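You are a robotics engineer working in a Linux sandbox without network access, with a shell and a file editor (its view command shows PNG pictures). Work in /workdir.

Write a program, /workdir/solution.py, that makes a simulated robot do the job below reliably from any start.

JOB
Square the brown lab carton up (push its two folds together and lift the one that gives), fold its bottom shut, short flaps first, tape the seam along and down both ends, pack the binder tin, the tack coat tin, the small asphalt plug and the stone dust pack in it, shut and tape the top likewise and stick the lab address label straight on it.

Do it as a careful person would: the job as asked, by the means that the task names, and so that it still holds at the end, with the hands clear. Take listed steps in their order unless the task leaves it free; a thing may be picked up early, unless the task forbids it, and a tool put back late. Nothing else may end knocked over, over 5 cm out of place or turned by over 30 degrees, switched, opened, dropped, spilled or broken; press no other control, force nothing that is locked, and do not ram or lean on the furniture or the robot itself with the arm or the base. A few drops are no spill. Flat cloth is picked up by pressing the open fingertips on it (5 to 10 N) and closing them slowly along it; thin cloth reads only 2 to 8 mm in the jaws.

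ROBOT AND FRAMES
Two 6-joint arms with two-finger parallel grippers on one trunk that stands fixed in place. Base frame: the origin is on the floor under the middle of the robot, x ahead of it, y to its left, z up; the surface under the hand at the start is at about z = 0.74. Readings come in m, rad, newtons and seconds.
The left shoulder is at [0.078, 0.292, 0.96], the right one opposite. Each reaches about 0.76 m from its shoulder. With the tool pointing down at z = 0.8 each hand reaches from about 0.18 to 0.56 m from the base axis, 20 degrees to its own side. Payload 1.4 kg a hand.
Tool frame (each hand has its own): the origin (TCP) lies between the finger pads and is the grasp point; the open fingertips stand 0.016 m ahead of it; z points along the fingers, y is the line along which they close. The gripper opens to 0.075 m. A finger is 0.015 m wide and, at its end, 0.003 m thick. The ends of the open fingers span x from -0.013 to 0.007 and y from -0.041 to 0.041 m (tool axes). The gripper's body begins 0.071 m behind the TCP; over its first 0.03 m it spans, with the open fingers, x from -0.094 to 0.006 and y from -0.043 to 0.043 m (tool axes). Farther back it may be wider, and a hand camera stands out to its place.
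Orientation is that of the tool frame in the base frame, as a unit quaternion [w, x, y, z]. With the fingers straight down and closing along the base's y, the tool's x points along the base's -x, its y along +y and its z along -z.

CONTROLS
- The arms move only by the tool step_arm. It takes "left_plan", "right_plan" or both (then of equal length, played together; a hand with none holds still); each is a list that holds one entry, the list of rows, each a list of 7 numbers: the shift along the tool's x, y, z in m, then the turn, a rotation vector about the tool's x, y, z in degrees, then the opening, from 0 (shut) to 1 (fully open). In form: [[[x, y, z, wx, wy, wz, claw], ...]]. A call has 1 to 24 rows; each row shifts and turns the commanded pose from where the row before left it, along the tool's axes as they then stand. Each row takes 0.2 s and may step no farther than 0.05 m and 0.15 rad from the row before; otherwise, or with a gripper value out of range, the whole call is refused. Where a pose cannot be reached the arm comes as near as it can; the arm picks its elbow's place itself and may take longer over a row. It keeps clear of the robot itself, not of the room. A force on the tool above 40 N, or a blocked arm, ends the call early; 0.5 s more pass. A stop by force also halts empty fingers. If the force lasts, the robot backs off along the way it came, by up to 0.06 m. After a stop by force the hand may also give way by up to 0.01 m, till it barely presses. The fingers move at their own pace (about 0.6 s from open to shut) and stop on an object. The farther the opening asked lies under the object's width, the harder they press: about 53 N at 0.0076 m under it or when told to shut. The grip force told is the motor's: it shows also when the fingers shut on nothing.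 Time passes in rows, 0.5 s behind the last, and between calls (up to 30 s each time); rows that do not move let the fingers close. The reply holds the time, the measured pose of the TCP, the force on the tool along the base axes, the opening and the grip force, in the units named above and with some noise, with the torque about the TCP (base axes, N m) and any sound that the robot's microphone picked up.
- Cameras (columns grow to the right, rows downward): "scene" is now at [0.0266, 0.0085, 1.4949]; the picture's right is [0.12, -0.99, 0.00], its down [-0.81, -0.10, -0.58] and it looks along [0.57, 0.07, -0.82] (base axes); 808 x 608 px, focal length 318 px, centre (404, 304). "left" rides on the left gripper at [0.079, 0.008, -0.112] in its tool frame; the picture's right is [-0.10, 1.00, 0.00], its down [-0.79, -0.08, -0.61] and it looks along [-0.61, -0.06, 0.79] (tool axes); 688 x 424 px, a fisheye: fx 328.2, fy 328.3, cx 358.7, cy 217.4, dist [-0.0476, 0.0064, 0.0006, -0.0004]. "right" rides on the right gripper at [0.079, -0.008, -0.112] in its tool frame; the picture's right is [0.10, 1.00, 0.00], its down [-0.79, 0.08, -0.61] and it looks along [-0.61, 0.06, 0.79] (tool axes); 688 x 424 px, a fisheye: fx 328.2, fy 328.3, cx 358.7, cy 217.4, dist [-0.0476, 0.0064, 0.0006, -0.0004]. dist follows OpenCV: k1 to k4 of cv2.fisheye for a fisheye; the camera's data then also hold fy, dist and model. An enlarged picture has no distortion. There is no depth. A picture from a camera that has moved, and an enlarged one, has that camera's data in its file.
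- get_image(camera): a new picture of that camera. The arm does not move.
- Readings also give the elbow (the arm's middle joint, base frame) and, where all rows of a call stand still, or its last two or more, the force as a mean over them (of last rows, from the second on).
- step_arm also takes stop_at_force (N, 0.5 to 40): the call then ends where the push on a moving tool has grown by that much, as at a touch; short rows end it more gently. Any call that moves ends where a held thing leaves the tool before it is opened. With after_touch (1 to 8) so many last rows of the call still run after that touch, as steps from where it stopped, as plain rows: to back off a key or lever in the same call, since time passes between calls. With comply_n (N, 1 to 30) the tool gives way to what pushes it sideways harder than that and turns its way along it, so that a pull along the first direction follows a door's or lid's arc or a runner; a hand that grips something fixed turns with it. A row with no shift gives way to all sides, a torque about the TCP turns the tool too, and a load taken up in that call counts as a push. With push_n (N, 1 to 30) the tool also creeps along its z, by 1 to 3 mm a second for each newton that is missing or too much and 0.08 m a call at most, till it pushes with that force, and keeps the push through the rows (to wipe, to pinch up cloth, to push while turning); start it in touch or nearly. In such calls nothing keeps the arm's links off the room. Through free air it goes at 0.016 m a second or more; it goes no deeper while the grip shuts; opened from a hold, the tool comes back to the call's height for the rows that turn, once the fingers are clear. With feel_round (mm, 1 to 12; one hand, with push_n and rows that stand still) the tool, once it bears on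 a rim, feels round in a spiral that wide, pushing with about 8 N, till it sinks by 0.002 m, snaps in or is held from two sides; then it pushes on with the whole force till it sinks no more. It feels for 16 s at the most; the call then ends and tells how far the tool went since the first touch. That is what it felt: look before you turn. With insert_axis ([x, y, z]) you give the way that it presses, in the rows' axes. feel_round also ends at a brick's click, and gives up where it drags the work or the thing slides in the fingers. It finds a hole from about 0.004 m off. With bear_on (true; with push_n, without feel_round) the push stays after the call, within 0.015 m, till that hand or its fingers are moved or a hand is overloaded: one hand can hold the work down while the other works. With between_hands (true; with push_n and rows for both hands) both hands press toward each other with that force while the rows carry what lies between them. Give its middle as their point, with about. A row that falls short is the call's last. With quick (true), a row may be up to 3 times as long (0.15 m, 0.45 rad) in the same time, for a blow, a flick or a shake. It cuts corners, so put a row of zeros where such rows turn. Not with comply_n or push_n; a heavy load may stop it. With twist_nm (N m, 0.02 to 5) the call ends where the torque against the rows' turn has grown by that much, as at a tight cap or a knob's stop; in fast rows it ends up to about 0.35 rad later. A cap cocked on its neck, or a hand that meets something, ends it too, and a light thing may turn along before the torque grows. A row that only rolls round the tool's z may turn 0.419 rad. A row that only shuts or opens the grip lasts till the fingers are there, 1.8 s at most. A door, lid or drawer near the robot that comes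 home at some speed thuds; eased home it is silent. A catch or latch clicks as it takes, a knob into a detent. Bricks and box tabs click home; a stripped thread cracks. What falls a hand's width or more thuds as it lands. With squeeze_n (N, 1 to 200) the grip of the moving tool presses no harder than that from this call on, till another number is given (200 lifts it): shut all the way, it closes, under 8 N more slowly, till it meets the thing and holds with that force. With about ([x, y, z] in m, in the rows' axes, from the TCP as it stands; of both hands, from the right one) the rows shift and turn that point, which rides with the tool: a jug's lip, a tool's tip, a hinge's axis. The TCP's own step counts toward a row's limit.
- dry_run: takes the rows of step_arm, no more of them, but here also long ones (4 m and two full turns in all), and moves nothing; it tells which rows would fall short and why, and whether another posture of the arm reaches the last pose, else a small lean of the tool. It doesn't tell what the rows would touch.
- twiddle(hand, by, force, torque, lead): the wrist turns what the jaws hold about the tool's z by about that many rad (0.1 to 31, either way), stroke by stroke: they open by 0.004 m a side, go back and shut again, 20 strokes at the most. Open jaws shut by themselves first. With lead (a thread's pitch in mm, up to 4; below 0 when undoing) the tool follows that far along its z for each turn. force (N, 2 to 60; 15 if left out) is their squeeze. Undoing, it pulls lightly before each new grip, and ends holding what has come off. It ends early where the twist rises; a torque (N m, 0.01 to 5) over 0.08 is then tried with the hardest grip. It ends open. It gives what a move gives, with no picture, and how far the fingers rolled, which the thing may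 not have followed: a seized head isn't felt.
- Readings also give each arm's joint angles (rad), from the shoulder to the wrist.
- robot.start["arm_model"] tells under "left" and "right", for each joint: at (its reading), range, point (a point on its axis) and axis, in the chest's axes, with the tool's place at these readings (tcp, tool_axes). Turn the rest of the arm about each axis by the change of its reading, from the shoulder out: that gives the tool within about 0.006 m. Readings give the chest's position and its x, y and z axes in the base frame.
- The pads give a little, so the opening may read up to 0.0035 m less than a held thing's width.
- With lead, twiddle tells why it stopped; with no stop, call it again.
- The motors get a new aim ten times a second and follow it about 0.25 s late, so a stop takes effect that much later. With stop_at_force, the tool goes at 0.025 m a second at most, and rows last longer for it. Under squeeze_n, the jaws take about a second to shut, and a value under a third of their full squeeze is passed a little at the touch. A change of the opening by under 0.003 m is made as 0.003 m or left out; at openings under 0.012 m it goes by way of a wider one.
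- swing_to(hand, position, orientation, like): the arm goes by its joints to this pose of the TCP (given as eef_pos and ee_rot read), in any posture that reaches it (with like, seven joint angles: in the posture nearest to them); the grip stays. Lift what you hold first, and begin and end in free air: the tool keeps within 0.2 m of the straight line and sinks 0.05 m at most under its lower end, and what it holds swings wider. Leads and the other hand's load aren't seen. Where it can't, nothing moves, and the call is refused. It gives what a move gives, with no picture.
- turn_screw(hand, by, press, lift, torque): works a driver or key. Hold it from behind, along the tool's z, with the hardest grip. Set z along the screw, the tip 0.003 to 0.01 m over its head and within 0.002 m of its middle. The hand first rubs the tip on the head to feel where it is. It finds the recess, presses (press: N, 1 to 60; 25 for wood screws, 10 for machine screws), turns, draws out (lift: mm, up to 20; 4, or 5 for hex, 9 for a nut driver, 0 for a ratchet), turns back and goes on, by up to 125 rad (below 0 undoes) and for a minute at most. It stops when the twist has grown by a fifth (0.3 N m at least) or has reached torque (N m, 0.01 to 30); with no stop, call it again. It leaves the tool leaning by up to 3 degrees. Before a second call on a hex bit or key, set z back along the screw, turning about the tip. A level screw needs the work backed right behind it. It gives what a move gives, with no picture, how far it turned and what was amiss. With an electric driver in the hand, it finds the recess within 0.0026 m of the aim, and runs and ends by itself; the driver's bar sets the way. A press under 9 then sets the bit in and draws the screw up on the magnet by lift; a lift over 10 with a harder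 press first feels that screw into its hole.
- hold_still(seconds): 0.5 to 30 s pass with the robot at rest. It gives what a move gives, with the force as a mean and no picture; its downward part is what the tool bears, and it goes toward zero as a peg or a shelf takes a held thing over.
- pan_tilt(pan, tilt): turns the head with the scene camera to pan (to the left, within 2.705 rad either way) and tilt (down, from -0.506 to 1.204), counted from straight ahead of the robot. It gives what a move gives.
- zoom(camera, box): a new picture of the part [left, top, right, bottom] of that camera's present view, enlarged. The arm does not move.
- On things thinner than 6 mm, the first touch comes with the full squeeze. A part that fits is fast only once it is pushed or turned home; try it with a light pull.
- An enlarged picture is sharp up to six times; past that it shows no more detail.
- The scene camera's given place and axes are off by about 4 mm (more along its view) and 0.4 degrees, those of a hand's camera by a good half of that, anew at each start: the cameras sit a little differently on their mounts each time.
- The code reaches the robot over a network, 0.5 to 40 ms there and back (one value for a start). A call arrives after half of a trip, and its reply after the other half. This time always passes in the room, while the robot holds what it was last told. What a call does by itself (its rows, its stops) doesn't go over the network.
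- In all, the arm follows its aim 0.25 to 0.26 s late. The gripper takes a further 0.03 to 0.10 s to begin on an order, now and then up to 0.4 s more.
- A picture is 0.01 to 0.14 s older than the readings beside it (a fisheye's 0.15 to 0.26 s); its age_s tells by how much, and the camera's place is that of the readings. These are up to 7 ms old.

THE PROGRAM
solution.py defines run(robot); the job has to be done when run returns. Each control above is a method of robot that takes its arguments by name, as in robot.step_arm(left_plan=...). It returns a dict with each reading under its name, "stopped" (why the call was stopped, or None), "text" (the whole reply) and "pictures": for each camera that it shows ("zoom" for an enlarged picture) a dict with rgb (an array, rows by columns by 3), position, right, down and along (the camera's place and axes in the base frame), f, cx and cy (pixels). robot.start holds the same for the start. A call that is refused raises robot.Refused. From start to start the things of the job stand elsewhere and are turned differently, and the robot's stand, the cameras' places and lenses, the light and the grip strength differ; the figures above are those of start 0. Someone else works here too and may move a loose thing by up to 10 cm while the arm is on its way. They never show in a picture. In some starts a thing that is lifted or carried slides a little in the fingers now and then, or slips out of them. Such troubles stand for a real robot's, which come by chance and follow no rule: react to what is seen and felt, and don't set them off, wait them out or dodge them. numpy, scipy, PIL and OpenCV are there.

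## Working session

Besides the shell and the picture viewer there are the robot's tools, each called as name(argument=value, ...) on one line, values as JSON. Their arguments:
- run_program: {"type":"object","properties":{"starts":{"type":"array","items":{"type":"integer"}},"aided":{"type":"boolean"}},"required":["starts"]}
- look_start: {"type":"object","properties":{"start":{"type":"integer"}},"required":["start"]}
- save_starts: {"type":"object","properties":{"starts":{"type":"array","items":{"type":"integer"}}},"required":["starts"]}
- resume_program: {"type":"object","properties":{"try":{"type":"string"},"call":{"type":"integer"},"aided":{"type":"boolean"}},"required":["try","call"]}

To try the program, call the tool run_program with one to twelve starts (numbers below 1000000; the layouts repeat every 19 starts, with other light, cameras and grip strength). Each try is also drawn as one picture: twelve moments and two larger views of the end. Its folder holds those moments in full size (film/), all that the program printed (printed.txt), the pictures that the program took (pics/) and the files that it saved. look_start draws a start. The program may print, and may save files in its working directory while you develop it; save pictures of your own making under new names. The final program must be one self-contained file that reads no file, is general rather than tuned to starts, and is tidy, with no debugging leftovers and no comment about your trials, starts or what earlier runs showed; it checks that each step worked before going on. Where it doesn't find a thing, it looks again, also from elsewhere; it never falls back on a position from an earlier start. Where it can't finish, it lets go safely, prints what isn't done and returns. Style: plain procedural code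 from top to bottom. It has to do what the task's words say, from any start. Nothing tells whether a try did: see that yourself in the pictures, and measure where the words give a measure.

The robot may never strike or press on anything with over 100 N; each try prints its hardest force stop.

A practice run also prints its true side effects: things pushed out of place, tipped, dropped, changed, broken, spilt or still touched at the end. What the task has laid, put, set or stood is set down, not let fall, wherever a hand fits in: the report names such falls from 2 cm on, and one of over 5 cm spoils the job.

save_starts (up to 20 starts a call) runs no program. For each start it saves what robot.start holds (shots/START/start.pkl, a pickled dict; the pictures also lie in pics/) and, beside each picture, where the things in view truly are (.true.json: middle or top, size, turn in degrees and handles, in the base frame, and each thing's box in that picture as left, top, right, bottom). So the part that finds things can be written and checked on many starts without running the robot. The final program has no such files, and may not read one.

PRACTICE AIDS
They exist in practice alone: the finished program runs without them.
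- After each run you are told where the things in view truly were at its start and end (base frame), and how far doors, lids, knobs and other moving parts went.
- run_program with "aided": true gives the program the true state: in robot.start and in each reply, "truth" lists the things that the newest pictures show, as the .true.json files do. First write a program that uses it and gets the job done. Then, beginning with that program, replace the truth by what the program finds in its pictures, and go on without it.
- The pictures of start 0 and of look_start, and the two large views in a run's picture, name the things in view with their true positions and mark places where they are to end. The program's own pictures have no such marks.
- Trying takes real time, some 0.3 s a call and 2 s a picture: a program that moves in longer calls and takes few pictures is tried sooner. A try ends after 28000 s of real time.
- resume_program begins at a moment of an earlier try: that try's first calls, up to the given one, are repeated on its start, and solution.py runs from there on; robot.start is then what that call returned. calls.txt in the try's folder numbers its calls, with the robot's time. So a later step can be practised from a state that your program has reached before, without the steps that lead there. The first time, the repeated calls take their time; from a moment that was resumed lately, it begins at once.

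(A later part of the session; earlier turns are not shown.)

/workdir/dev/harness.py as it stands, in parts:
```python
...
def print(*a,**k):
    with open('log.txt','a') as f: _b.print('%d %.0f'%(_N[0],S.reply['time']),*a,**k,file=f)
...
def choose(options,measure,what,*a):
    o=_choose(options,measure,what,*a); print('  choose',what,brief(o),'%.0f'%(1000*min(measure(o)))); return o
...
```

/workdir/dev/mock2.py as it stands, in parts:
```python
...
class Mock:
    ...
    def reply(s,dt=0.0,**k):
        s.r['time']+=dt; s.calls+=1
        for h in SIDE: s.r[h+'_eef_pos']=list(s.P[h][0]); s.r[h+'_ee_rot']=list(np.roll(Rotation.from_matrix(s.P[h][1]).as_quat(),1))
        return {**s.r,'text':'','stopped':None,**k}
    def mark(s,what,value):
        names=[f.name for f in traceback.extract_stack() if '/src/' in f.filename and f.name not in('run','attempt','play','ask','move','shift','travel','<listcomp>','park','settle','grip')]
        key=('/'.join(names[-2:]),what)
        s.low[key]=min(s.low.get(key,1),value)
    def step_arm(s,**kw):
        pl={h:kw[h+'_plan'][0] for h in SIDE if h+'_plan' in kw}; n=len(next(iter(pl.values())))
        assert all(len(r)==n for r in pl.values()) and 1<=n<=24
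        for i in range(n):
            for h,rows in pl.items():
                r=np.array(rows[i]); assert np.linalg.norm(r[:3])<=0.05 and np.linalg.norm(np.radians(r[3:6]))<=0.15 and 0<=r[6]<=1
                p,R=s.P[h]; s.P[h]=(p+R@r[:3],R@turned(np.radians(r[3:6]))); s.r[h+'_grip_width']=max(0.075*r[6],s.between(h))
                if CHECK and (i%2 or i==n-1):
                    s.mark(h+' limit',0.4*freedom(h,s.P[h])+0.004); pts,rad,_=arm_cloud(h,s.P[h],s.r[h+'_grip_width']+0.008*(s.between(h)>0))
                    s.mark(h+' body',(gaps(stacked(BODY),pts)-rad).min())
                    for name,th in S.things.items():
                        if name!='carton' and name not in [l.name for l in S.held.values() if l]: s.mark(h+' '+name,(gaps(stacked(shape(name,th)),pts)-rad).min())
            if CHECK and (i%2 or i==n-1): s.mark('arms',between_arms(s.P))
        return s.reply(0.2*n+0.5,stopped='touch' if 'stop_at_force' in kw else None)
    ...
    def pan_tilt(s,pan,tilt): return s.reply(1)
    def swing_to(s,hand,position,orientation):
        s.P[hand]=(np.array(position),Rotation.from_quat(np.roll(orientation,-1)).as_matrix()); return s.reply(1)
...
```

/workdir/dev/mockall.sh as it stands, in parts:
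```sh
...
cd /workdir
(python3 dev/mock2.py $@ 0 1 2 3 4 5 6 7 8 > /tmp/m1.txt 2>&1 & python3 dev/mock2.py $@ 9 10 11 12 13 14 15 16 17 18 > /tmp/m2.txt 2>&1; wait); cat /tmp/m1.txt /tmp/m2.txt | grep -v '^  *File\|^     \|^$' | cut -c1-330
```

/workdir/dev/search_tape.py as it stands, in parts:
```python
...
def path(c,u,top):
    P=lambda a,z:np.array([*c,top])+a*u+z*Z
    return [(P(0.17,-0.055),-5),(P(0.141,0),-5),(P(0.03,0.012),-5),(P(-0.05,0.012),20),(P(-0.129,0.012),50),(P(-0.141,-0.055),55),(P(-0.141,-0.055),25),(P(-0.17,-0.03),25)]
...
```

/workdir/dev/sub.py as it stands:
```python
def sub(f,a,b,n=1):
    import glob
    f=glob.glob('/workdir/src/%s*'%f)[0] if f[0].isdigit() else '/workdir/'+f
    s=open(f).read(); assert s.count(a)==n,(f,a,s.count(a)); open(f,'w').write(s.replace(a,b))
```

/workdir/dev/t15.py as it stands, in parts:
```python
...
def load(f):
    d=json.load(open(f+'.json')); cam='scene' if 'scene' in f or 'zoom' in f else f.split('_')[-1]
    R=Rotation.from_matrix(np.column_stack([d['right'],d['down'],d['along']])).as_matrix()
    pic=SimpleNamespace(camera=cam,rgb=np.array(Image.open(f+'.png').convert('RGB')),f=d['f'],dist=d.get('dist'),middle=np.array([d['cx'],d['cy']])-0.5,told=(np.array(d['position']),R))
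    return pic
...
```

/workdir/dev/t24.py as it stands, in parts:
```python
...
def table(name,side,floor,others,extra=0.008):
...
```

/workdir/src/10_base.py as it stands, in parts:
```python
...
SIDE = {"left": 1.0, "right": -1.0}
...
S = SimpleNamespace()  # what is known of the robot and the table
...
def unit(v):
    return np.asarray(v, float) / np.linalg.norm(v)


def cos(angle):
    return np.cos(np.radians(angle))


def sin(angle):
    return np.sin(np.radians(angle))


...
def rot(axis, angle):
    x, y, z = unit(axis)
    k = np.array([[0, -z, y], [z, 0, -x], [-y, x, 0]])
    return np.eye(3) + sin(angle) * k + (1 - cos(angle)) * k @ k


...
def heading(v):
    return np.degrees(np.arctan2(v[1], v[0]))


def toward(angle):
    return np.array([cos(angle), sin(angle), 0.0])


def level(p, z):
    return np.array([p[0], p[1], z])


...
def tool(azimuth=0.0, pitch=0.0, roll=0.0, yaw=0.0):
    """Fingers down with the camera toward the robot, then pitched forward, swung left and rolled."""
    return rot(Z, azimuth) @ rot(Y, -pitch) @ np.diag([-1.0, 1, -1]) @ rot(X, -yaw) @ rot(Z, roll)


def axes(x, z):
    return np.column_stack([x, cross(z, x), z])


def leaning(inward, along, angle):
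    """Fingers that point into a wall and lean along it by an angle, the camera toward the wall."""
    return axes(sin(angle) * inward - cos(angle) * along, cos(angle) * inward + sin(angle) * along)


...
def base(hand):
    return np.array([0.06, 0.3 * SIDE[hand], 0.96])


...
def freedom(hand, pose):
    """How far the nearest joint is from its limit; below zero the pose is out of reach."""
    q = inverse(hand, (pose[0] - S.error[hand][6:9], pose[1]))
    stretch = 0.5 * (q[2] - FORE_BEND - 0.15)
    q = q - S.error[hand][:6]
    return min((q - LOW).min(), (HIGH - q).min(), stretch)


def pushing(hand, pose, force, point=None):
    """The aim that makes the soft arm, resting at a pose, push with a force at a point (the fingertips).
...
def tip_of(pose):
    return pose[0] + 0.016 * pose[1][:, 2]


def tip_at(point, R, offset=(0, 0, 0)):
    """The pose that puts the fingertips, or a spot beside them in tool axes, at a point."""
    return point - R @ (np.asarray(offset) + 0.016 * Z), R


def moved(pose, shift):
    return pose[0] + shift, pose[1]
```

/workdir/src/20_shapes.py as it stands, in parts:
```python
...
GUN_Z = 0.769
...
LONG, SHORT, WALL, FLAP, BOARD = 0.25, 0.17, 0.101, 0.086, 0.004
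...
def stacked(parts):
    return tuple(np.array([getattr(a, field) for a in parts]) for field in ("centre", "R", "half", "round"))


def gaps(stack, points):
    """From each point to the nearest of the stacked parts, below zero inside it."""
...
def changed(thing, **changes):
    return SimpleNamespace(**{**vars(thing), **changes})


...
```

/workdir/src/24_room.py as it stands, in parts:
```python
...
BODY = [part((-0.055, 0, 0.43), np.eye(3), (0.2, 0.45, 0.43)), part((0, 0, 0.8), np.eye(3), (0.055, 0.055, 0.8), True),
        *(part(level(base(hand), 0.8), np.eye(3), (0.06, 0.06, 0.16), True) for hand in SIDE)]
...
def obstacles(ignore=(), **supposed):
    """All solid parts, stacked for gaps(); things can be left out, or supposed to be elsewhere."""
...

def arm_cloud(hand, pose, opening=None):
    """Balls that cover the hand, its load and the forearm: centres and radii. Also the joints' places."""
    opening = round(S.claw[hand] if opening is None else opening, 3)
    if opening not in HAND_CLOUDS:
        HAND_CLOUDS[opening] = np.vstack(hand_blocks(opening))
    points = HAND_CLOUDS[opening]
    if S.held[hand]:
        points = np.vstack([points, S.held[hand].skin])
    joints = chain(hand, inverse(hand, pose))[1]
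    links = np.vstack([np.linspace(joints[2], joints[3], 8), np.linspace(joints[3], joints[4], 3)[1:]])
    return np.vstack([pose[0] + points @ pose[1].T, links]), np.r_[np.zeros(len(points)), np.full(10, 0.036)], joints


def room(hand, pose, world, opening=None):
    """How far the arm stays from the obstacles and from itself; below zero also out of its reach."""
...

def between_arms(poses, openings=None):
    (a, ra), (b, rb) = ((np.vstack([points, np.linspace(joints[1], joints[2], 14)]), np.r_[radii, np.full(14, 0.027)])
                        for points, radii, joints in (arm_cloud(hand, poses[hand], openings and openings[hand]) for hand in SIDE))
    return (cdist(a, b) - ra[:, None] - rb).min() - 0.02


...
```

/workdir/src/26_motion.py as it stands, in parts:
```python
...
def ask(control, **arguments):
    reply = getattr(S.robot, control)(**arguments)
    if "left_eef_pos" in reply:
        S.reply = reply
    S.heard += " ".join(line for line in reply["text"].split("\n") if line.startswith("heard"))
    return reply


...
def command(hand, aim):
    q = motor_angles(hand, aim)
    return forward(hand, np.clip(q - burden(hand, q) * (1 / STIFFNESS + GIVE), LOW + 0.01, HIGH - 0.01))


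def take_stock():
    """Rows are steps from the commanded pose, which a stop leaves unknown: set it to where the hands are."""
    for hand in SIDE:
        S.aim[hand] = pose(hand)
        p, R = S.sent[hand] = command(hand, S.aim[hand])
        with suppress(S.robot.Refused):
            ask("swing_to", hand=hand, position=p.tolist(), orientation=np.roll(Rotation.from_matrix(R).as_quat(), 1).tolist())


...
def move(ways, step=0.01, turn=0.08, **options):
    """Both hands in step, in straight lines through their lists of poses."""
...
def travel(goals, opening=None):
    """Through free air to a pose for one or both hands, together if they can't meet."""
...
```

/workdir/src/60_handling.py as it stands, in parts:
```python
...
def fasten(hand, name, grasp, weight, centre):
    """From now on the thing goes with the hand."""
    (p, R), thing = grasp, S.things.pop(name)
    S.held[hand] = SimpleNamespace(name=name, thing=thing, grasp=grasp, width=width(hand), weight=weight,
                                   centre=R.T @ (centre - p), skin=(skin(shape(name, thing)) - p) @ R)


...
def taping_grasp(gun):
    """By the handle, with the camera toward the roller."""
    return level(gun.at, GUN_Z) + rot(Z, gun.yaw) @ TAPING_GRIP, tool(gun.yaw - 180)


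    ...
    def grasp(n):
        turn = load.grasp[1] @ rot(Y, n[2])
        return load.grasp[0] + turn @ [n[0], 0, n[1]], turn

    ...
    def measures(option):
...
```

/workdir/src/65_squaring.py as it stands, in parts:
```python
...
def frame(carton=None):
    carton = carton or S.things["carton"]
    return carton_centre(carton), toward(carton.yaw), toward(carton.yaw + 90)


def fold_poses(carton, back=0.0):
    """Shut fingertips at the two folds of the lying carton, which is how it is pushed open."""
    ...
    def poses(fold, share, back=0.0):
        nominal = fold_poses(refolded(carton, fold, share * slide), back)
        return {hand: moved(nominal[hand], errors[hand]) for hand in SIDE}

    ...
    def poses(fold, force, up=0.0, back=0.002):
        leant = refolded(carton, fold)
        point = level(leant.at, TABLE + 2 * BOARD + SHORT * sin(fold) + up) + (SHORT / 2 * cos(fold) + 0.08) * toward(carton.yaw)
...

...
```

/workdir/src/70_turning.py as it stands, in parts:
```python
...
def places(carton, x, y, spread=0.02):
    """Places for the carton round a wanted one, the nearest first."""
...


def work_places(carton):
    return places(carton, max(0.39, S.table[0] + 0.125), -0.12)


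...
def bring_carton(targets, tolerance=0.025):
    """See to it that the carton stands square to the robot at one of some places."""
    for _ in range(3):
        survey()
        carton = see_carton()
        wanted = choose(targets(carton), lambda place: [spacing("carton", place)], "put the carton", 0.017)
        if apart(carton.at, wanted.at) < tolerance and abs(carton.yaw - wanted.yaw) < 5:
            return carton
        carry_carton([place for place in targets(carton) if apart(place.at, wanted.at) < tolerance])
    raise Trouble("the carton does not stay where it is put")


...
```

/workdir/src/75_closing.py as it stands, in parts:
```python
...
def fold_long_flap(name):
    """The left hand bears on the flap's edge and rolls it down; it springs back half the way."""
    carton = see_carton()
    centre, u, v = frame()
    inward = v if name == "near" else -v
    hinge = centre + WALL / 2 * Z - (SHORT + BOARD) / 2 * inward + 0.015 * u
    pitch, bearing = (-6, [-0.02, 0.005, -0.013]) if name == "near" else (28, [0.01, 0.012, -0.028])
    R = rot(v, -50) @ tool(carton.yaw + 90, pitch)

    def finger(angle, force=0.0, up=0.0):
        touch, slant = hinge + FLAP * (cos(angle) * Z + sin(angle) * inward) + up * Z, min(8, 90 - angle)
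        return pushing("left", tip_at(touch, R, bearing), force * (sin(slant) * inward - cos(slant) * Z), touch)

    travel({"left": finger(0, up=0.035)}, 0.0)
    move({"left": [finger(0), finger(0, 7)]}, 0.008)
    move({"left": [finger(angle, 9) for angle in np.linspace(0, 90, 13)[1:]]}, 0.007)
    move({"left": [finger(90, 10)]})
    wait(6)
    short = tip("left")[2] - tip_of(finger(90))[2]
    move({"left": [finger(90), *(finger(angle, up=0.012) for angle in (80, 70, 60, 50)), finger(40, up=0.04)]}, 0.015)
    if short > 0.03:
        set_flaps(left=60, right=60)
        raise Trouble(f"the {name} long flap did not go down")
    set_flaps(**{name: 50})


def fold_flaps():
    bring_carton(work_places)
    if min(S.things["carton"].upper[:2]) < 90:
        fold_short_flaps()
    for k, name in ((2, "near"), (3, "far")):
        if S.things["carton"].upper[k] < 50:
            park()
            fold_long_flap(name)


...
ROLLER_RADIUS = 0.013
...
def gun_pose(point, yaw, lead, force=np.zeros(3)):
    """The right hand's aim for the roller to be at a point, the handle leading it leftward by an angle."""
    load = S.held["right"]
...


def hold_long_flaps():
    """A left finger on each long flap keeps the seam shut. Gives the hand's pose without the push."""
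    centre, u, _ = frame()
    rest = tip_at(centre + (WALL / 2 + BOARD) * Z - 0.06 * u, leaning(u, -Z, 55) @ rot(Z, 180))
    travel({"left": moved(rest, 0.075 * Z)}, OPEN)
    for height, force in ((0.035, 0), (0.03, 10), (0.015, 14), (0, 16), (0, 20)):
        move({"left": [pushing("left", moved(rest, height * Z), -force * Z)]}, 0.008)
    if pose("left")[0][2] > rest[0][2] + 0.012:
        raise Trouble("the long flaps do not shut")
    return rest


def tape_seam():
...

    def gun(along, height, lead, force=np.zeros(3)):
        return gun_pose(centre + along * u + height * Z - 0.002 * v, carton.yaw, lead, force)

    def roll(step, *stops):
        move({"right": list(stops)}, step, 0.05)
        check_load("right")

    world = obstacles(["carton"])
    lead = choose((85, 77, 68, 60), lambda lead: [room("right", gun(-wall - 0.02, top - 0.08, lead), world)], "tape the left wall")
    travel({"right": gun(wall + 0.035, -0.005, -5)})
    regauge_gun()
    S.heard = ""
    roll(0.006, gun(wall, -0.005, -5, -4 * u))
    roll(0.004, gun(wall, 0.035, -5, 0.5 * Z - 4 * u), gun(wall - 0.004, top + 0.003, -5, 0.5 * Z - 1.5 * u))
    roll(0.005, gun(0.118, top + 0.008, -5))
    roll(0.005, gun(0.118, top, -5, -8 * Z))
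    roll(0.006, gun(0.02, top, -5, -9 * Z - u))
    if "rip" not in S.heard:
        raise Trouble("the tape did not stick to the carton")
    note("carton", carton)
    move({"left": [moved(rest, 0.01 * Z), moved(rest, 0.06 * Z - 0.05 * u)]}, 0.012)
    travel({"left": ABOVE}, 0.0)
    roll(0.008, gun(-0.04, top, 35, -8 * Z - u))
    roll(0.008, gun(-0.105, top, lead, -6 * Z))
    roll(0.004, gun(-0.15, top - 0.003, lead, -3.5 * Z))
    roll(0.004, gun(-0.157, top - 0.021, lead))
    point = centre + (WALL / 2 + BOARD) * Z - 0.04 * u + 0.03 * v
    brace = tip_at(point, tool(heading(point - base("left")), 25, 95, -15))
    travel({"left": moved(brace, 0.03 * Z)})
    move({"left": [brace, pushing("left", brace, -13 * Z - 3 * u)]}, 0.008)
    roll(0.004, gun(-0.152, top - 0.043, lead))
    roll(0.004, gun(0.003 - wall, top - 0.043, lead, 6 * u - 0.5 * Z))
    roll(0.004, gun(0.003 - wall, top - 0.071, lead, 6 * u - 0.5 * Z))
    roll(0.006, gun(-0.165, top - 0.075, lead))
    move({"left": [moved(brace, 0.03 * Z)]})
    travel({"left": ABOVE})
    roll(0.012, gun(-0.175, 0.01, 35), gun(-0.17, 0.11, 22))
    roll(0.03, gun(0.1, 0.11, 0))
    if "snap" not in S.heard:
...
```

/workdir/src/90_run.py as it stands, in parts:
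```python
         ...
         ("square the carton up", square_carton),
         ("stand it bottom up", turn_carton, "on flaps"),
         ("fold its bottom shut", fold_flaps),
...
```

```bash
cd /workdir; python3 - <<'EOF'
import pickle
d=pickle.load(open('shots/0/start.pkl','rb')); print([k for k in d])
EOF
cat > /tmp/q.py <<'EOF'
import sys,pickle,glob; sys.path.insert(0,'/workdir')
for f in sorted(glob.glob('/workdir/src/[0-9]*.py')): exec(open(f).read())
np.set_printoptions(precision=3,suppress=True,linewidth=200)
vars(S).update(pickle.load(open('/workdir/runs/080_start47/ckpt9.pkl','rb')))
c=S.things['carton']; print(c)
P=fold_poses(c); way=unit(tip_of(P['right'])-tip_of(P['left']))
for F in (10,14,17,20,23):
    print(F,[np.linalg.norm(pushing(h,P[h],SIDE[h]*F*way)[0]-P[h][0]).round(3) for h in SIDE])
EOF
python3 /tmp/q.py; grep -h "break\|press_b" runs/07[6-9]*/log.txt runs/080*/log.txt | cut -c1-200 | tail -12
```

```text
['stopped', 'text', 'time', 'left_eef_pos', 'left_ee_rot', 'left_force', 'left_wrist_torque', 'left_grip_width', 'left_grasp_force', 'left_joint angles', 'left_elbow', 'right_eef_pos', 'right_ee_rot', 'right_force', 'right_wrist_torque', 'right_grip_width', 'right_grasp_force', 'right_joint angles', 'right_elbow', 'chest position', 'chest axes', 'head pan, tilt', 'pictures', 'arm_model']
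namespace(at=array([ 0.381, -0.091]), yaw=np.float64(-90.95), stance='lying', fold=np.float64(2.0), upper=(0, 0, 0, 0), lower=(0, 0, 0, 0))
10 [np.float64(0.039), np.float64(0.047)]
14 [np.float64(0.054), np.float64(0.065)]
17 [np.float64(0.066), np.float64(0.079)]
20 [np.float64(0.077), np.float64(0.092)]
23 [np.float64(0.088), np.float64(0.095)]
```

```bash
cd /workdir; cat > /tmp/e.py <<'EOF'
import sys; sys.path.insert(0,'dev')
from sub import sub
sub('26','''            ask("swing_to", hand=hand, position=p.tolist(), orientation=np.roll(Rotation.from_matrix(R).as_quat(), 1).tolist())
''','''            ask("swing_to", hand=hand, position=p.tolist(), like=list(S.reply[hand + "_joint angles"]),
                orientation=np.roll(Rotation.from_matrix(R).as_quat(), 1).tolist())
''')
sub('dev/mock2.py','def swing_to(s,hand,position,orientation):','def swing_to(s,hand,position,orientation,like):')
sub('75','''pitch, bearing = (-6, [-0.02, 0.005, -0.013]) if name == "near" else (28, [0.01, 0.012, -0.028])''','''pitch, bearing, press = (-6, [-0.02, 0.005, -0.013], 10) if name == "near" else (28, [0.01, 0.012, -0.028], 8.2)''')
sub('75','''    move({"left": [finger(angle, 9) for angle in np.linspace(0, 90, 13)[1:]]}, 0.007)
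    move({"left": [finger(90, 10)]})
''','''    move({"left": [finger(angle, press) for angle in np.linspace(0, 90, 13)[1:]]}, 0.007)
''')
sub('75','(0.015, 14), (0, 16), (0, 20)):','(0.015, 14), (0, 17)):')
sub('70','max(0.39, S.table[0] + 0.125), -0.12)','max(0.41, S.table[0] + 0.125), -0.14)')
EOF
python3 /tmp/e.py; cat dev/mockall.sh; time python3 dev/mock2.py 9 2>&1 | tail -5
```

```text
#!/bin/bash
cd /workdir
(python3 dev/mock2.py $@ 0 1 2 3 4 5 6 7 8 > /tmp/m1.txt 2>&1 & python3 dev/mock2.py $@ 9 10 11 12 13 14 15 16 17 18 > /tmp/m2.txt 2>&1; wait); cat /tmp/m1.txt /tmp/m2.txt | grep -v '^  *File\|^     \|^$' | cut -c1-330
== 9: t=997 calls=420 pics=88 cpu=16.1 take_gun/take right gun -0; take_item/take right binder tin 0; take_item/take right stone dust pack -1; fold_flaps/fold_long_flap left limit -3; tape_seam arms -13; tape_seam/roll arms -19; take_item/take left stone dust pack 1
real	0m16.536s
user	0m15.951s
sys	0m0.768s
```

```bash
cd /workdir; cat > /tmp/q.py <<'EOF'
import sys,pickle,glob; sys.path.insert(0,'/workdir')
for f in sorted(glob.glob('/workdir/src/[0-9]*.py')): exec(open(f).read())
np.set_printoptions(precision=3,suppress=True,linewidth=200)
vars(S).update(pickle.load(open('/workdir/runs/081_start47/ckpt12.pkl','rb')))
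S.error={k:v*0 for k,v in S.error.items()}
S.reply={'right_grip_width':0.022}
g=S.things['gun']; fasten('right','gun',taping_grasp(g),4.9,level(g.at,GUN_Z)+0.01*toward(g.yaw)); S.claw={'left':0,'right':0.022}
def ba(P):
    h=S.held['right']; S.held['right']=None; d=between_arms(P); S.held['right']=h; return d
for x in (0.39,0.40,0.41,0.42,0.43,0.44):
 for y in (-0.12,-0.14,-0.16,-0.18):
  out=''
  for yaw in (-87,-90,-93):
   res=[]
   for stance in ('on flaps','upright'):
    carton=S.things['carton']=changed(S.things['carton'],at=np.array([x,y]),yaw=yaw,stance=stance)
    centre,u,v=frame()
    top, wall = WALL / 2 + BOARD + ROLLER_RADIUS, LONG / 2 + BOARD + ROLLER_RADIUS
    gun=lambda along,height,lead,force=np.zeros(3): command('right',gun_pose(centre + along * u + height * Z - 0.002 * v, carton.yaw, lead, force))
    point = centre + (WALL / 2 + BOARD) * Z - 0.04 * u + 0.03 * v
    brace = tip_at(point, tool(heading(point - base("left")), 25, 95, -15)); B=command('left',pushing('left',brace,-13*Z-3*u))
    lead=85
    G=[gun(-0.157, top - 0.021, lead),gun(0.003 - wall, top - 0.043, lead, 6 * u - 0.5 * Z),gun(0.003 - wall, top - 0.071, lead, 6 * u - 0.5 * Z),gun(-0.165, top - 0.075, lead)]
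    H=[gun(wall + 0.035, -0.005, -5),gun(wall, -0.005, -5, -4 * u),gun(0.118, top + 0.008, -5),gun(0.02, top, -5, -9 * Z - u),gun(-0.04, top, 35, -8 * Z - u),gun(-0.105, top, lead, -6 * Z),gun(-0.175, 0.01, 35), gun(-0.17, 0.11, 22),gun(0.1, 0.11, 0)]
    rest = tip_at(centre + (WALL / 2 + BOARD) * Z - 0.06 * u, leaning(u, -Z, 55) @ rot(Z, 180)); Hd=command('left',pushing('left',rest,-17*Z))
    res.append((min(ba({'left':B,'right':g}) for g in G),min(freedom('right',g) for g in G+H),min(freedom('left',B),freedom('left',Hd))))
   r=np.min(res,0); out+=' | %3.0f R%5.2f L%5.2f'%(r[0]*1000,r[1],r[2])
  print(x,y,out)
EOF
python3 /tmp/q.py
```

```text
0.39 -0.12  |  -4 R 0.07 L 0.42 |  11 R-0.06 L 0.42 |  25 R-0.07 L 0.42
0.39 -0.14  | -10 R 0.10 L 0.42 |   7 R 0.07 L 0.42 |  20 R-0.06 L 0.42
0.39 -0.16  | -13 R 0.12 L 0.40 |   1 R 0.08 L 0.39 |  15 R 0.05 L 0.37
0.39 -0.18  | -22 R 0.14 L 0.33 |  -7 R 0.10 L 0.32 |   7 R 0.06 L 0.31
0.4 -0.12  |   1 R 0.04 L 0.42 |  16 R-0.06 L 0.42 |  27 R-0.06 L 0.42
0.4 -0.14  |  -6 R 0.13 L 0.42 |  10 R 0.09 L 0.42 |  24 R-0.06 L 0.39
0.4 -0.16  | -10 R 0.15 L 0.37 |   4 R 0.11 L 0.36 |  17 R 0.07 L 0.34
0.4 -0.18  | -17 R 0.17 L 0.30 |  -4 R 0.13 L 0.29 |   7 R 0.09 L 0.27
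0.41 -0.12  |   6 R-0.01 L 0.42 |  18 R-0.06 L 0.42 |  29 R-0.07 L 0.41
0.41 -0.14  |  -1 R 0.16 L 0.41 |  13 R 0.06 L 0.39 |  24 R-0.06 L 0.36
0.41 -0.16  |  -9 R 0.18 L 0.34 |   6 R 0.14 L 0.33 |  15 R 0.10 L 0.30
0.41 -0.18  | -16 R 0.20 L 0.27 |  -2 R 0.16 L 0.25 |   3 R 0.12 L 0.23
0.42 -0.12  |   9 R-0.06 L 0.42 |  20 R-0.06 L 0.41 |  31 R-0.07 L 0.37
0.42 -0.14  |   3 R 0.17 L 0.38 |  16 R 0.01 L 0.36 |  22 R-0.06 L 0.32
0.42 -0.16  |  -6 R 0.21 L 0.31 |   7 R 0.17 L 0.30 |  12 R 0.07 L 0.26
0.42 -0.18  | -17 R 0.23 L 0.23 |  -6 R 0.19 L 0.21 |  -6 R 0.15 L 0.17
0.43 -0.12  |  11 R-0.06 L 0.40 |  21 R-0.06 L 0.37 |  31 R-0.07 L 0.34
0.43 -0.14  |   6 R 0.15 L 0.35 |  14 R-0.06 L 0.32 |  21 R-0.06 L 0.28
0.43 -0.16  |  -4 R 0.24 L 0.27 |   4 R 0.17 L 0.25 |   7 R 0.01 L 0.20
0.43 -0.18  | -17 R 0.25 L 0.18 | -12 R 0.22 L 0.16 | -20 R 0.18 L 0.09
0.44 -0.12  |  13 R-0.06 L 0.37 |  22 R-0.06 L 0.33 |  30 R-0.07 L 0.29
0.44 -0.14  |   5 R 0.12 L 0.31 |  11 R-0.06 L 0.28 |  19 R-0.06 L 0.23
0.44 -0.16  |  -5 R 0.25 L 0.23 |  -2 R 0.15 L 0.20 |  -1 R-0.06 L 0.14
0.44 -0.18  | -23 R 0.25 L 0.12 | -27 R 0.24 L 0.08 | -40 R 0.17 L-0.05
```

```bash
cd /workdir; cat > /tmp/e.py <<'EOF'
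import sys; sys.path.insert(0,'dev')
from sub import sub
sub('75','''    R = axes(sin(lead) * toward(yaw) - cos(lead) * Z, toward(yaw + 90))
''','''    R = axes(sin(lead) * toward(yaw) - cos(lead) * Z, toward(yaw + 90)) @ tool(load.thing.yaw - 180).T @ load.grasp[1]
''')
sub('60','tool(gun.yaw - 180)','tool(gun.yaw - 180, TAPING_PITCH)')
sub('60','TAPING_GRIP = np.array([-0.055, -0.018, 0.003])','TAPING_GRIP = np.array([-0.055, -0.018, 0.003])\nTAPING_PITCH = 15')
EOF
python3 /tmp/e.py; python3 - <<'EOF'
s=open('/tmp/q.py').read()
s=s.replace("g=S.things['gun']; fasten","g=S.things['gun']; TAPING_PITCH=float(sys.argv[1]); fasten").replace("(0.39,0.40,0.41,0.42,0.43,0.44)","(0.37,0.39,0.41)").replace("(-0.12,-0.14,-0.16,-0.18)","(-0.10,-0.12,-0.14)").replace("    res.append((","    body=min(room('right',g,stacked(BODY)) for g in G+H)\n    res.append((body,").replace("' | %3.0f R%5.2f L%5.2f'%(r[0]*1000,r[1],r[2])","' | body %3.0f arms %3.0f R%5.2f L%5.2f'%(r[0]*1000,r[1]*1000,r[2],r[3])")
open('/tmp/q.py','w').write(s)
EOF
for p in 0 12 20 28; do echo pitch $p; python3 /tmp/q.py $p; done
```

```text
pitch 0
0.37 -0.1  | body -25 arms -10 R-0.06 L 0.42 | body -25 arms   4 R-0.06 L 0.42 | body -28 arms  18 R-0.07 L 0.42
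0.37 -0.12  | body -15 arms -16 R 0.04 L 0.42 | body -25 arms   3 R-0.06 L 0.42 | body -25 arms  16 R-0.06 L 0.42
0.37 -0.14  | body -16 arms -18 R 0.04 L 0.42 | body   2 arms  -2 R 0.02 L 0.42 | body   4 arms  13 R 0.01 L 0.42
0.39 -0.1  | body -26 arms   1 R-0.06 L 0.42 | body -27 arms  14 R-0.07 L 0.42 | body -28 arms  26 R-0.07 L 0.42
0.39 -0.12  | body   0 arms  -4 R 0.07 L 0.42 | body -25 arms  11 R-0.06 L 0.42 | body -27 arms  25 R-0.07 L 0.42
0.39 -0.14  | body   2 arms -10 R 0.10 L 0.42 | body  16 arms   7 R 0.07 L 0.42 | body -25 arms  20 R-0.06 L 0.42
0.41 -0.1  | body -25 arms  10 R-0.06 L 0.42 | body -27 arms  21 R-0.07 L 0.42 | body -27 arms  32 R-0.07 L 0.42
0.41 -0.12  | body  -5 arms   6 R-0.01 L 0.42 | body -25 arms  18 R-0.06 L 0.42 | body -27 arms  29 R-0.07 L 0.41
0.41 -0.14  | body  16 arms  -1 R 0.16 L 0.41 | body  23 arms  13 R 0.06 L 0.39 | body -25 arms  24 R-0.06 L 0.36
pitch 12
0.37 -0.1  | body -20 arms -19 R 0.01 L 0.42 | body  -5 arms  -2 R 0.01 L 0.42 | body -25 arms  18 R-0.06 L 0.42
0.37 -0.12  | body -20 arms -24 R 0.01 L 0.42 | body  -4 arms  -7 R 0.01 L 0.42 | body   4 arms  12 R 0.01 L 0.42
0.37 -0.14  | body -21 arms -33 R 0.01 L 0.42 | body  -4 arms -13 R 0.01 L 0.42 | body   4 arms   6 R 0.01 L 0.42
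0.39 -0.1  | body  -3 arms  -8 R 0.01 L 0.42 | body   4 arms  11 R 0.01 L 0.42 | body -25 arms  28 R-0.06 L 0.42
0.39 -0.12  | body  -2 arms -14 R 0.01 L 0.42 | body   4 arms   4 R 0.01 L 0.42 | body   4 arms  22 R 0.01 L 0.42
0.39 -0.14  | body  -3 arms -22 R 0.01 L 0.42 | body   4 arms  -1 R 0.01 L 0.42 | body   4 arms  16 R 0.01 L 0.42
0.41 -0.1  | body   4 arms   3 R 0.01 L 0.42 | body  -7 arms  21 R-0.02 L 0.42 | body -25 arms  37 R-0.06 L 0.42
0.41 -0.12  | body   4 arms  -3 R 0.01 L 0.42 | body   4 arms  14 R 0.01 L 0.42 | body   4 arms  31 R 0.01 L 0.41
0.41 -0.14  | body   4 arms -11 R 0.01 L 0.41 | body   4 arms   7 R 0.01 L 0.39 | body   4 arms  24 R 0.01 L 0.36
pitch 20
0.37 -0.1  | body -19 arms -27 R 0.01 L 0.42 | body -15 arms -11 R 0.01 L 0.42 | body -56 arms   8 R 0.01 L 0.42
0.37 -0.12  | body -19 arms -25 R 0.01 L 0.42 | body  -9 arms -17 R 0.01 L 0.42 | body -54 arms   1 R 0.01 L 0.42
0.37 -0.14  | body -20 arms -16 R 0.01 L 0.42 | body  -4 arms -16 R 0.01 L 0.42 | body -37 arms  -3 R 0.01 L 0.42
0.39 -0.1  | body  -2 arms -18 R 0.01 L 0.42 | body   4 arms   0 R 0.01 L 0.42 | body   4 arms  21 R 0.01 L 0.42
0.39 -0.12  | body  -2 arms -18 R 0.01 L 0.42 | body   4 arms  -5 R 0.01 L 0.42 | body   4 arms  13 R 0.01 L 0.42
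0.39 -0.14  | body  -2 arms -16 R 0.01 L 0.42 | body   4 arms -10 R 0.01 L 0.42 | body   4 arms   6 R 0.01 L 0.42
0.41 -0.1  | body   4 arms  -6 R 0.01 L 0.42 | body   4 arms  12 R 0.01 L 0.42 | body   4 arms  25 R 0.01 L 0.42
0.41 -0.12  | body   4 arms -12 R 0.01 L 0.42 | body   4 arms   4 R 0.01 L 0.42 | body   4 arms  23 R 0.01 L 0.41
0.41 -0.14  | body   4 arms -14 R 0.01 L 0.41 | body   4 arms  -2 R 0.01 L 0.39 | body   4 arms  14 R 0.01 L 0.36
pitch 28
0.37 -0.1  | body -93 arms  -8 R 0.01 L 0.42 | body -119 arms  -7 R 0.01 L 0.42 | body -147 arms   3 R 0.01 L 0.42
0.37 -0.12  | body -83 arms   0 R 0.01 L 0.42 | body -112 arms  -2 R 0.01 L 0.42 | body -146 arms   3 R 0.01 L 0.42
0.37 -0.14  | body -66 arms   5 R 0.01 L 0.42 | body -93 arms   3 R 0.01 L 0.42 | body -128 arms   3 R 0.01 L 0.42
0.39 -0.1  | body -37 arms  -4 R 0.01 L 0.42 | body -68 arms   1 R 0.01 L 0.42 | body -94 arms   6 R 0.01 L 0.42
0.39 -0.12  | body -30 arms   2 R 0.01 L 0.42 | body -64 arms   2 R 0.01 L 0.42 | body -91 arms  10 R 0.01 L 0.42
0.39 -0.14  | body -15 arms   7 R 0.01 L 0.42 | body -49 arms   5 R 0.01 L 0.42 | body -80 arms   8 R 0.01 L 0.42
0.41 -0.1  | body   4 arms  -0 R 0.01 L 0.42 | body  -6 arms   8 R 0.01 L 0.42 | body -36 arms   5 R 0.01 L 0.42
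0.41 -0.12  | body   4 arms   3 R 0.01 L 0.42 | body  -3 arms   7 R 0.01 L 0.42 | body -32 arms   8 R 0.01 L 0.41
0.41 -0.14  | body   4 arms   5 R 0.01 L 0.41 | body   4 arms   4 R 0.01 L 0.39 | body -25 arms  10 R 0.01 L 0.36
```

```bash
cd /workdir; cat > /tmp/q.py <<'EOF'
import sys,pickle,glob; sys.path.insert(0,'/workdir')
for f in sorted(glob.glob('/workdir/src/[0-9]*.py')): exec(open(f).read())
np.set_printoptions(precision=3,suppress=True,linewidth=200)
vars(S).update(pickle.load(open('/workdir/runs/081_start47/ckpt12.pkl','rb')))
S.error={k:v*0 for k,v in S.error.items()}; TAPING_PITCH=0
S.reply={'right_grip_width':0.022}
g=S.things['gun']; fasten('right','gun',taping_grasp(g),4.9,level(g.at,GUN_Z)+0.01*toward(g.yaw)); S.claw={'left':0,'right':0.022}
def ba(P):
    h=S.held['right']; S.held['right']=None; d=between_arms(P); S.held['right']=h; return d
for stance,leads in (('on flaps',(85,93,100,108)),('upright',(77,85,93))):
 for lead in leads:
  for x,y in ((0.39,-0.12),(0.39,-0.14),(0.40,-0.15),(0.41,-0.14),(0.41,-0.16)):
   out=''
   for yaw in (-87,-90,-93):
    carton=S.things['carton']=changed(S.things['carton'],at=np.array([x,y]),yaw=yaw,stance=stance)
    centre,u,v=frame()
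    top, wall = WALL / 2 + BOARD + ROLLER_RADIUS, LONG / 2 + BOARD + ROLLER_RADIUS
    gun=lambda along,height,lead,force=np.zeros(3): command('right',gun_pose(centre + along * u + height * Z - 0.002 * v, carton.yaw, lead, force))
    point = centre + (WALL / 2 + BOARD) * Z - 0.04 * u + 0.03 * v
    brace = tip_at(point, tool(heading(point - base("left")), 25, 95, -15)); B=command('left',pushing('left',brace,-13*Z-3*u))
    G=[gun(-0.157, top - 0.021, lead),gun(0.003 - wall, top - 0.043, lead, 6 * u - 0.5 * Z),gun(0.003 - wall, top - 0.071, lead, 6 * u - 0.5 * Z),gun(-0.165, top - 0.075, lead)]
    H=[gun(wall + 0.035, -0.005, -5),gun(wall, -0.005, -5, -4 * u),gun(0.118, top + 0.008, -5),gun(0.02, top, -5, -9 * Z - u),gun(-0.04, top, 35, -8 * Z - u),gun(-0.105, top, lead, -6 * Z),gun(-0.175, 0.01, 35), gun(-0.17, 0.11, 22),gun(0.1, 0.11, 0)]
    h=S.held['right']; S.held['right']=None; body=min(gaps(stacked(BODY),arm_cloud('right',g)[0][:-10]).min() for g in G+H); S.held['right']=h
    F=[freedom('right',g) for g in G+H]
    out+=' | body %3.0f arms %3.0f R%5.2f@%2d'%(1000*body,1000*min(ba({'left':B,'right':g}) for g in G),min(F),np.argmin(F))
   print(stance[:3],lead,x,y,out)
EOF
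python3 /tmp/q.py
```

```text
on  85 0.39 -0.12  | body  44 arms  -4 R 0.15@ 2 | body  66 arms  11 R 0.05@ 3 | body  80 arms  25 R-0.07@ 0
on  85 0.39 -0.14  | body  43 arms -10 R 0.16@ 2 | body  65 arms   7 R 0.14@ 2 | body  80 arms  20 R 0.11@ 2
on  85 0.4 -0.15  | body  54 arms  -8 R 0.18@ 2 | body  72 arms   8 R 0.16@ 2 | body  88 arms  21 R 0.13@ 2
on  85 0.41 -0.14  | body  63 arms  -1 R 0.19@ 2 | body  82 arms  13 R 0.17@ 2 | body  98 arms  24 R 0.04@ 3
on  85 0.41 -0.16  | body  65 arms  -9 R 0.20@ 2 | body  80 arms   6 R 0.18@ 2 | body  97 arms  15 R 0.16@ 2
on  93 0.39 -0.12  | body  30 arms   8 R 0.12@ 3 | body  48 arms  23 R-0.06@ 3 | body  63 arms  37 R-0.06@ 3
on  93 0.39 -0.14  | body  28 arms   5 R 0.16@ 2 | body  48 arms  21 R 0.14@ 2 | body  67 arms  35 R-0.00@ 3
on  93 0.4 -0.15  | body  36 arms   8 R 0.18@ 2 | body  57 arms  23 R 0.16@ 2 | body  76 arms  36 R 0.09@ 3
on  93 0.41 -0.14  | body  45 arms  14 R 0.19@ 2 | body  67 arms  28 R 0.11@ 3 | body  85 arms  42 R-0.06@ 3
on  93 0.41 -0.16  | body  44 arms  10 R 0.20@ 2 | body  66 arms  23 R 0.18@ 2 | body  86 arms  35 R 0.15@ 3
on  100 0.39 -0.12  | body  20 arms  20 R 0.06@ 3 | body  40 arms  35 R-0.06@ 3 | body  55 arms  48 R-0.06@ 3
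on  100 0.39 -0.14  | body  20 arms  18 R 0.16@ 2 | body  43 arms  33 R 0.11@ 3 | body  60 arms  47 R-0.06@ 3
on  100 0.4 -0.15  | body  30 arms  23 R 0.18@ 2 | body  53 arms  37 R 0.16@ 2 | body  72 arms  50 R 0.01@ 3
on  100 0.41 -0.14  | body  40 arms  29 R 0.19@ 3 | body  63 arms  42 R 0.05@ 3 | body  79 arms  56 R-0.06@ 3
on  100 0.41 -0.16  | body  41 arms  26 R 0.21@ 2 | body  63 arms  38 R 0.18@ 2 | body  82 arms  50 R 0.10@ 3
on  108 0.39 -0.12  | body  19 arms  34 R-0.02@ 3 | body  39 arms  48 R-0.06@ 3 | body  54 arms  61 R-0.06@ 2
on  108 0.39 -0.14  | body  19 arms  35 R 0.12@ 3 | body  42 arms  49 R 0.06@ 3 | body  59 arms  62 R-0.06@ 3
on  108 0.4 -0.15  | body  29 arms  42 R 0.12@ 3 | body  52 arms  54 R 0.12@ 3 | body  71 arms  66 R-0.06@ 3
on  108 0.41 -0.14  | body  39 arms  47 R 0.12@ 3 | body  62 arms  58 R-0.05@ 3 | body  77 arms  72 R-0.06@ 3
on  108 0.41 -0.16  | body  39 arms  46 R 0.12@ 3 | body  63 arms  57 R 0.12@ 3 | body  81 arms  68 R 0.04@ 3
upr 77 0.39 -0.12  | body  23 arms  12 R 0.09@ 5 | body  43 arms  30 R 0.06@ 5 | body  60 arms  46 R-0.06@ 3
upr 77 0.39 -0.14  | body  22 arms   9 R 0.10@ 5 | body  43 arms  26 R 0.07@ 5 | body  62 arms  43 R 0.04@ 5
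upr 77 0.4 -0.15  | body  32 arms  13 R 0.14@ 5 | body  53 arms  30 R 0.10@ 5 | body  72 arms  41 R 0.07@ 5
upr 77 0.41 -0.14  | body  42 arms  20 R 0.16@ 5 | body  63 arms  37 R 0.13@ 5 | body  82 arms  46 R 0.08@ 3
upr 77 0.41 -0.16  | body  42 arms  16 R 0.18@ 5 | body  63 arms  32 R 0.14@ 5 | body  83 arms  33 R 0.10@ 5
upr 85 0.39 -0.12  | body  19 arms  28 R 0.07@ 3 | body  40 arms  45 R-0.06@ 3 | body  55 arms  60 R-0.06@ 3
upr 85 0.39 -0.14  | body  19 arms  25 R 0.10@ 5 | body  42 arms  44 R 0.07@ 5 | body  61 arms  59 R-0.06@ 3
upr 85 0.4 -0.15  | body  29 arms  31 R 0.14@ 5 | body  53 arms  48 R 0.10@ 5 | body  72 arms  63 R 0.03@ 3
upr 85 0.41 -0.14  | body  40 arms  38 R 0.16@ 5 | body  63 arms  55 R 0.06@ 3 | body  79 arms  70 R-0.06@ 3
upr 85 0.41 -0.16  | body  40 arms  36 R 0.18@ 5 | body  63 arms  52 R 0.14@ 5 | body  81 arms  55 R 0.10@ 5
upr 93 0.39 -0.12  | body  17 arms  43 R-0.06@ 3 | body  36 arms  59 R-0.06@ 3 | body  52 arms  69 R-0.07@ 2
upr 93 0.39 -0.14  | body  19 arms  44 R 0.10@ 5 | body  41 arms  61 R-0.06@ 3 | body  57 arms  75 R-0.06@ 3
upr 93 0.4 -0.15  | body  29 arms  51 R 0.14@ 5 | body  52 arms  67 R 0.03@ 3 | body  69 arms  82 R-0.06@ 3
upr 93 0.41 -0.14  | body  39 arms  57 R 0.07@ 3 | body  60 arms  73 R-0.06@ 3 | body  75 arms  82 R-0.06@ 3
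upr 93 0.41 -0.16  | body  39 arms  57 R 0.18@ 5 | body  62 arms  72 R 0.11@ 3 | body  80 arms  81 R-0.06@ 3
```

```bash
cd /workdir; cat > /tmp/e.py <<'EOF'
import sys; sys.path.insert(0,'dev')
from sub import sub
sub('60','tool(gun.yaw - 180, TAPING_PITCH)','tool(gun.yaw - 180)')
sub('60','\nTAPING_PITCH = 15','')
sub('70','''max(0.41, S.table[0] + 0.125), -0.14)
''','''max(0.39, S.table[0] + 0.125), -0.12)


def taping_places(carton):
    return places(carton, 0.405, -0.16)
''')
sub('70','abs(carton.yaw - wanted.yaw) < 5:\n            return carton\n        carry','abs(carton.yaw - wanted.yaw) < 200 * tolerance:\n            return carton\n        carry')
sub('75','''    bring_carton(work_places)
    take_gun''','''    bring_carton(taping_places, 0.014)
    take_gun''')
sub('75','''    world = obstacles(["carton"])
    lead = choose((85, 77, 68, 60), lambda lead: [room("right", gun(-wall - 0.02, top - 0.08, lead), world)], "tape the left wall")
''','''    def measures(lead):
        yield room("right", gun(-0.165, top - 0.075, lead), obstacles(["carton"]))
        yield between_arms({"left": bracing, "right": gun(-0.157, top - 0.021, lead)}, loads=False)

    point = centre + (WALL / 2 + BOARD) * Z - 0.04 * u + 0.03 * v
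    brace = tip_at(point, tool(heading(point - base("left")), 25, 95, -15))
    bracing = pushing("left", brace, -12 * Z - 3 * u)
    lead = choose((85, 93, 100, 77, 68, 60), measures, "tape the left wall", 0.016)
''')
sub('75','''    point = centre + (WALL / 2 + BOARD) * Z - 0.04 * u + 0.03 * v
    brace = tip_at(point, tool(heading(point - base("left")), 25, 95, -15))
    travel({"left": moved(brace, 0.03 * Z)})
    move({"left": [brace, pushing("left", brace, -13 * Z - 3 * u)]}, 0.008)
''','''    travel({"left": moved(brace, 0.03 * Z)})
    move({"left": [brace, bracing]}, 0.008)
''')
sub('75','roll(0.008, gun(-0.105, top, lead, -6 * Z))','roll(0.008, gun(-0.105, top, min(lead, 85), -6 * Z))')
sub('24','''def arm_cloud(hand, pose, opening=None):''','''def arm_cloud(hand, pose, opening=None, loads=True):''')
sub('24','''    if S.held[hand]:
        points = np.vstack([points, S.held[hand].skin])''','''    if S.held[hand] and loads:
        points = np.vstack([points, S.held[hand].skin])''')
sub('24','def between_arms(poses, openings=None):','def between_arms(poses, loads=True):')
sub('24','(arm_cloud(hand, poses[hand], openings and openings[hand]) for hand in SIDE)','(arm_cloud(hand, poses[hand], None, loads) for hand in SIDE)')
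sub('dev/mock2.py',"s.mark('arms',between_arms(s.P))","s.mark('arms',between_arms(s.P,False))")
EOF
python3 /tmp/e.py; grep -n "between_arms" src/*.py | cut -c1-170; time dev/mockall.sh
```

```text
src/24_room.py:47:def between_arms(poses, loads=True):
src/24_room.py:87:        return free if other is None or free < 0 else min(free, between_arms({hand: pose, OTHER[hand]: other}))
src/26_motion.py:127:            least = min(0.02, between_arms(S.aim) - 0.005, between_arms(goals) - 0.005)
src/26_motion.py:128:            if all(between_arms({hand: path[min(k, len(path) - 1)] for hand, path in paths.items()}) > least
src/75_closing.py:118:        yield between_arms({"left": bracing, "right": gun(-0.157, top - 0.021, lead)}, loads=False)
== 0: t=1028 calls=429 pics=91 cpu=15.9 take_gun/take right gun -0; move_item/drag_item right small asphalt plug -6; take_item/take right binder tin 1; take_item/take right tack coat tin 1; take_item/take right stone dust pack -0; take_item/take left stone dust pack 2
   choose put the stone dust pack down 6 
== 1: t=997 calls=411 pics=90 cpu=16.7 take_gun/take right gun -0; square_carton/lean_over left feeder -5; take_item/take left stone dust pack -4; take_item/take right tack coat tin 1; take_item/take right stone dust pack -1; take_item/take right binder tin 0; move_item/drag_item left stone dust pack -8
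== 2: t=986 calls=405 pics=87 cpu=19.9 take_gun/take right gun 1; take_item/take left stone dust pack 0; take_item/take right tack coat tin 0; take_item/take right stone dust pack -0; take_item/take right small asphalt plug 0; take_item/take right binder tin 0
== 3: t=984 calls=407 pics=88 cpu=18.0 take_gun/take right gun 0; bend_open/press_between left feeder 2; square_carton/lean_over left feeder -17; square_carton/lean_over left label -2; take_item/take left stone dust pack 1; take_item/take right tack coat tin 1; take_item/take right stone dust pack -0; take_item/take right binder
== 4: t=995 calls=409 pics=88 cpu=18.4 take_gun/take right gun -0; square_carton/lean_over left feeder -5; take_item/take right small asphalt plug 0; take_item/take right stone dust pack -0; take_item/take right binder tin 0
== 5: t=962 calls=394 pics=85 cpu=14.2 take_gun/take right gun 0; take_item/take right binder tin 0; take_item/take right tack coat tin 1; take_item/take right small asphalt plug 2; take_item/take right stone dust pack 0; square_carton/lean_over left feeder -6; take_item/take left stone dust pack 0
== 6: t=998 calls=410 pics=88 cpu=19.8 take_gun/take right gun -0; take_item/take left stone dust pack 2; take_item/take right small asphalt plug 0; take_item/take right stone dust pack -1; take_item/take right binder tin 0
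== 7: t=1009 calls=416 pics=89 cpu=21.2 take_gun/take right gun -0; bend_open/press_between left feeder -3; bend_open/press_between left label 3; square_carton/bend_open left feeder 0; square_carton/lean_over left feeder -24; square_carton/lean_over left label -1; take_item/take left binder tin 1; take_item/take left stone dust 
== 8: t=999 calls=417 pics=88 cpu=15.5 take_gun/take right gun 0; take_item/take left stone dust pack 0; take_item/take right tack coat tin 1; take_item/take right small asphalt plug 1; take_item/take right stone dust pack 0; take_item/take right binder tin 0; bend_open/press_between left feeder 3; square_carton left feeder 0; s
== 9: t=985 calls=407 pics=88 cpu=15.2 take_gun/take right gun -0; take_item/take left stone dust pack 1; take_item/take right tack coat tin 1; take_item/take right stone dust pack -1; take_item/take right binder tin 0
== 10: t=987 calls=404 pics=87 cpu=15.2 take_gun/take right gun 1; take_item/take right binder tin 0; take_item/take right tack coat tin 1; take_item/take right small asphalt plug 1; take_item/take right stone dust pack -1; take_item/take left binder tin 2; take_item/take left stone dust pack -0
== 11: t=977 calls=404 pics=88 cpu=12.0 take_gun/take right gun 0; take_item/take left stone dust pack -1; take_item/take right stone dust pack -1; take_item/take right binder tin 0
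== 12: t=1002 calls=414 pics=89 cpu=19.9 take_gun/take right gun -0; take_item/take right binder tin 0; take_item/take right tack coat tin 1; take_item/take right small asphalt plug 0; take_item/take right stone dust pack -0; take_item/take left stone dust pack -0; move_item/drag_item left stone dust pack -12
== 13: t=988 calls=408 pics=87 cpu=16.1 take_gun/take right gun 1; take_item/take right binder tin 0; take_item/take right tack coat tin 1; take_item/take right small asphalt plug 0; take_item/take right stone dust pack -0; take_item/take left stone dust pack 2
   choose carry the carton 6 
== 14: t=1004 calls=415 pics=88 cpu=14.9 take_gun/take right gun 0; take_item/take right binder tin 0; take_item/take right tack coat tin 0; take_item/take right stone dust pack -0; bend_open/press_between left feeder -10; bend_open/press_between left label 1; square_carton/bend_open left feeder -2; square_carton left feeder -1;
== 15: t=1005 calls=414 pics=90 cpu=18.5 take_gun/take right gun 0; take_item/take left stone dust pack -1; take_item/take right tack coat tin 1; take_item/take right stone dust pack -0; take_item/take right binder tin 0; move_item/drag_item left feeder -11; move_item/drag_item left stone dust pack -8
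== 16: t=986 calls=408 pics=88 cpu=16.0 take_gun/take right gun 0; take_item/take left binder tin 2; take_item/take right stone dust pack -0; take_item/take right binder tin 0
== 17: t=960 calls=391 pics=86 cpu=17.4 take_gun/take right gun 0; bend_open/press_between left feeder 1; bend_open/press_between left label 2; square_carton/lean_over left feeder -17; square_carton/lean_over left label -2; take_item/take left stone dust pack -1; take_item/take right tack coat tin 2; take_item/take right small a
== 18: t=994 calls=408 pics=87 cpu=19.7 take_gun/take right gun 0; take_item/take right binder tin 0; take_item/take right tack coat tin 2; take_item/take right stone dust pack -0; bend_open/press_between left feeder 2; square_carton/lean_over left feeder -17; square_carton/lean_over left label -2; take_item/take left stone dust
real	2m47.446s
user	5m23.627s
sys	0m2.190s
```

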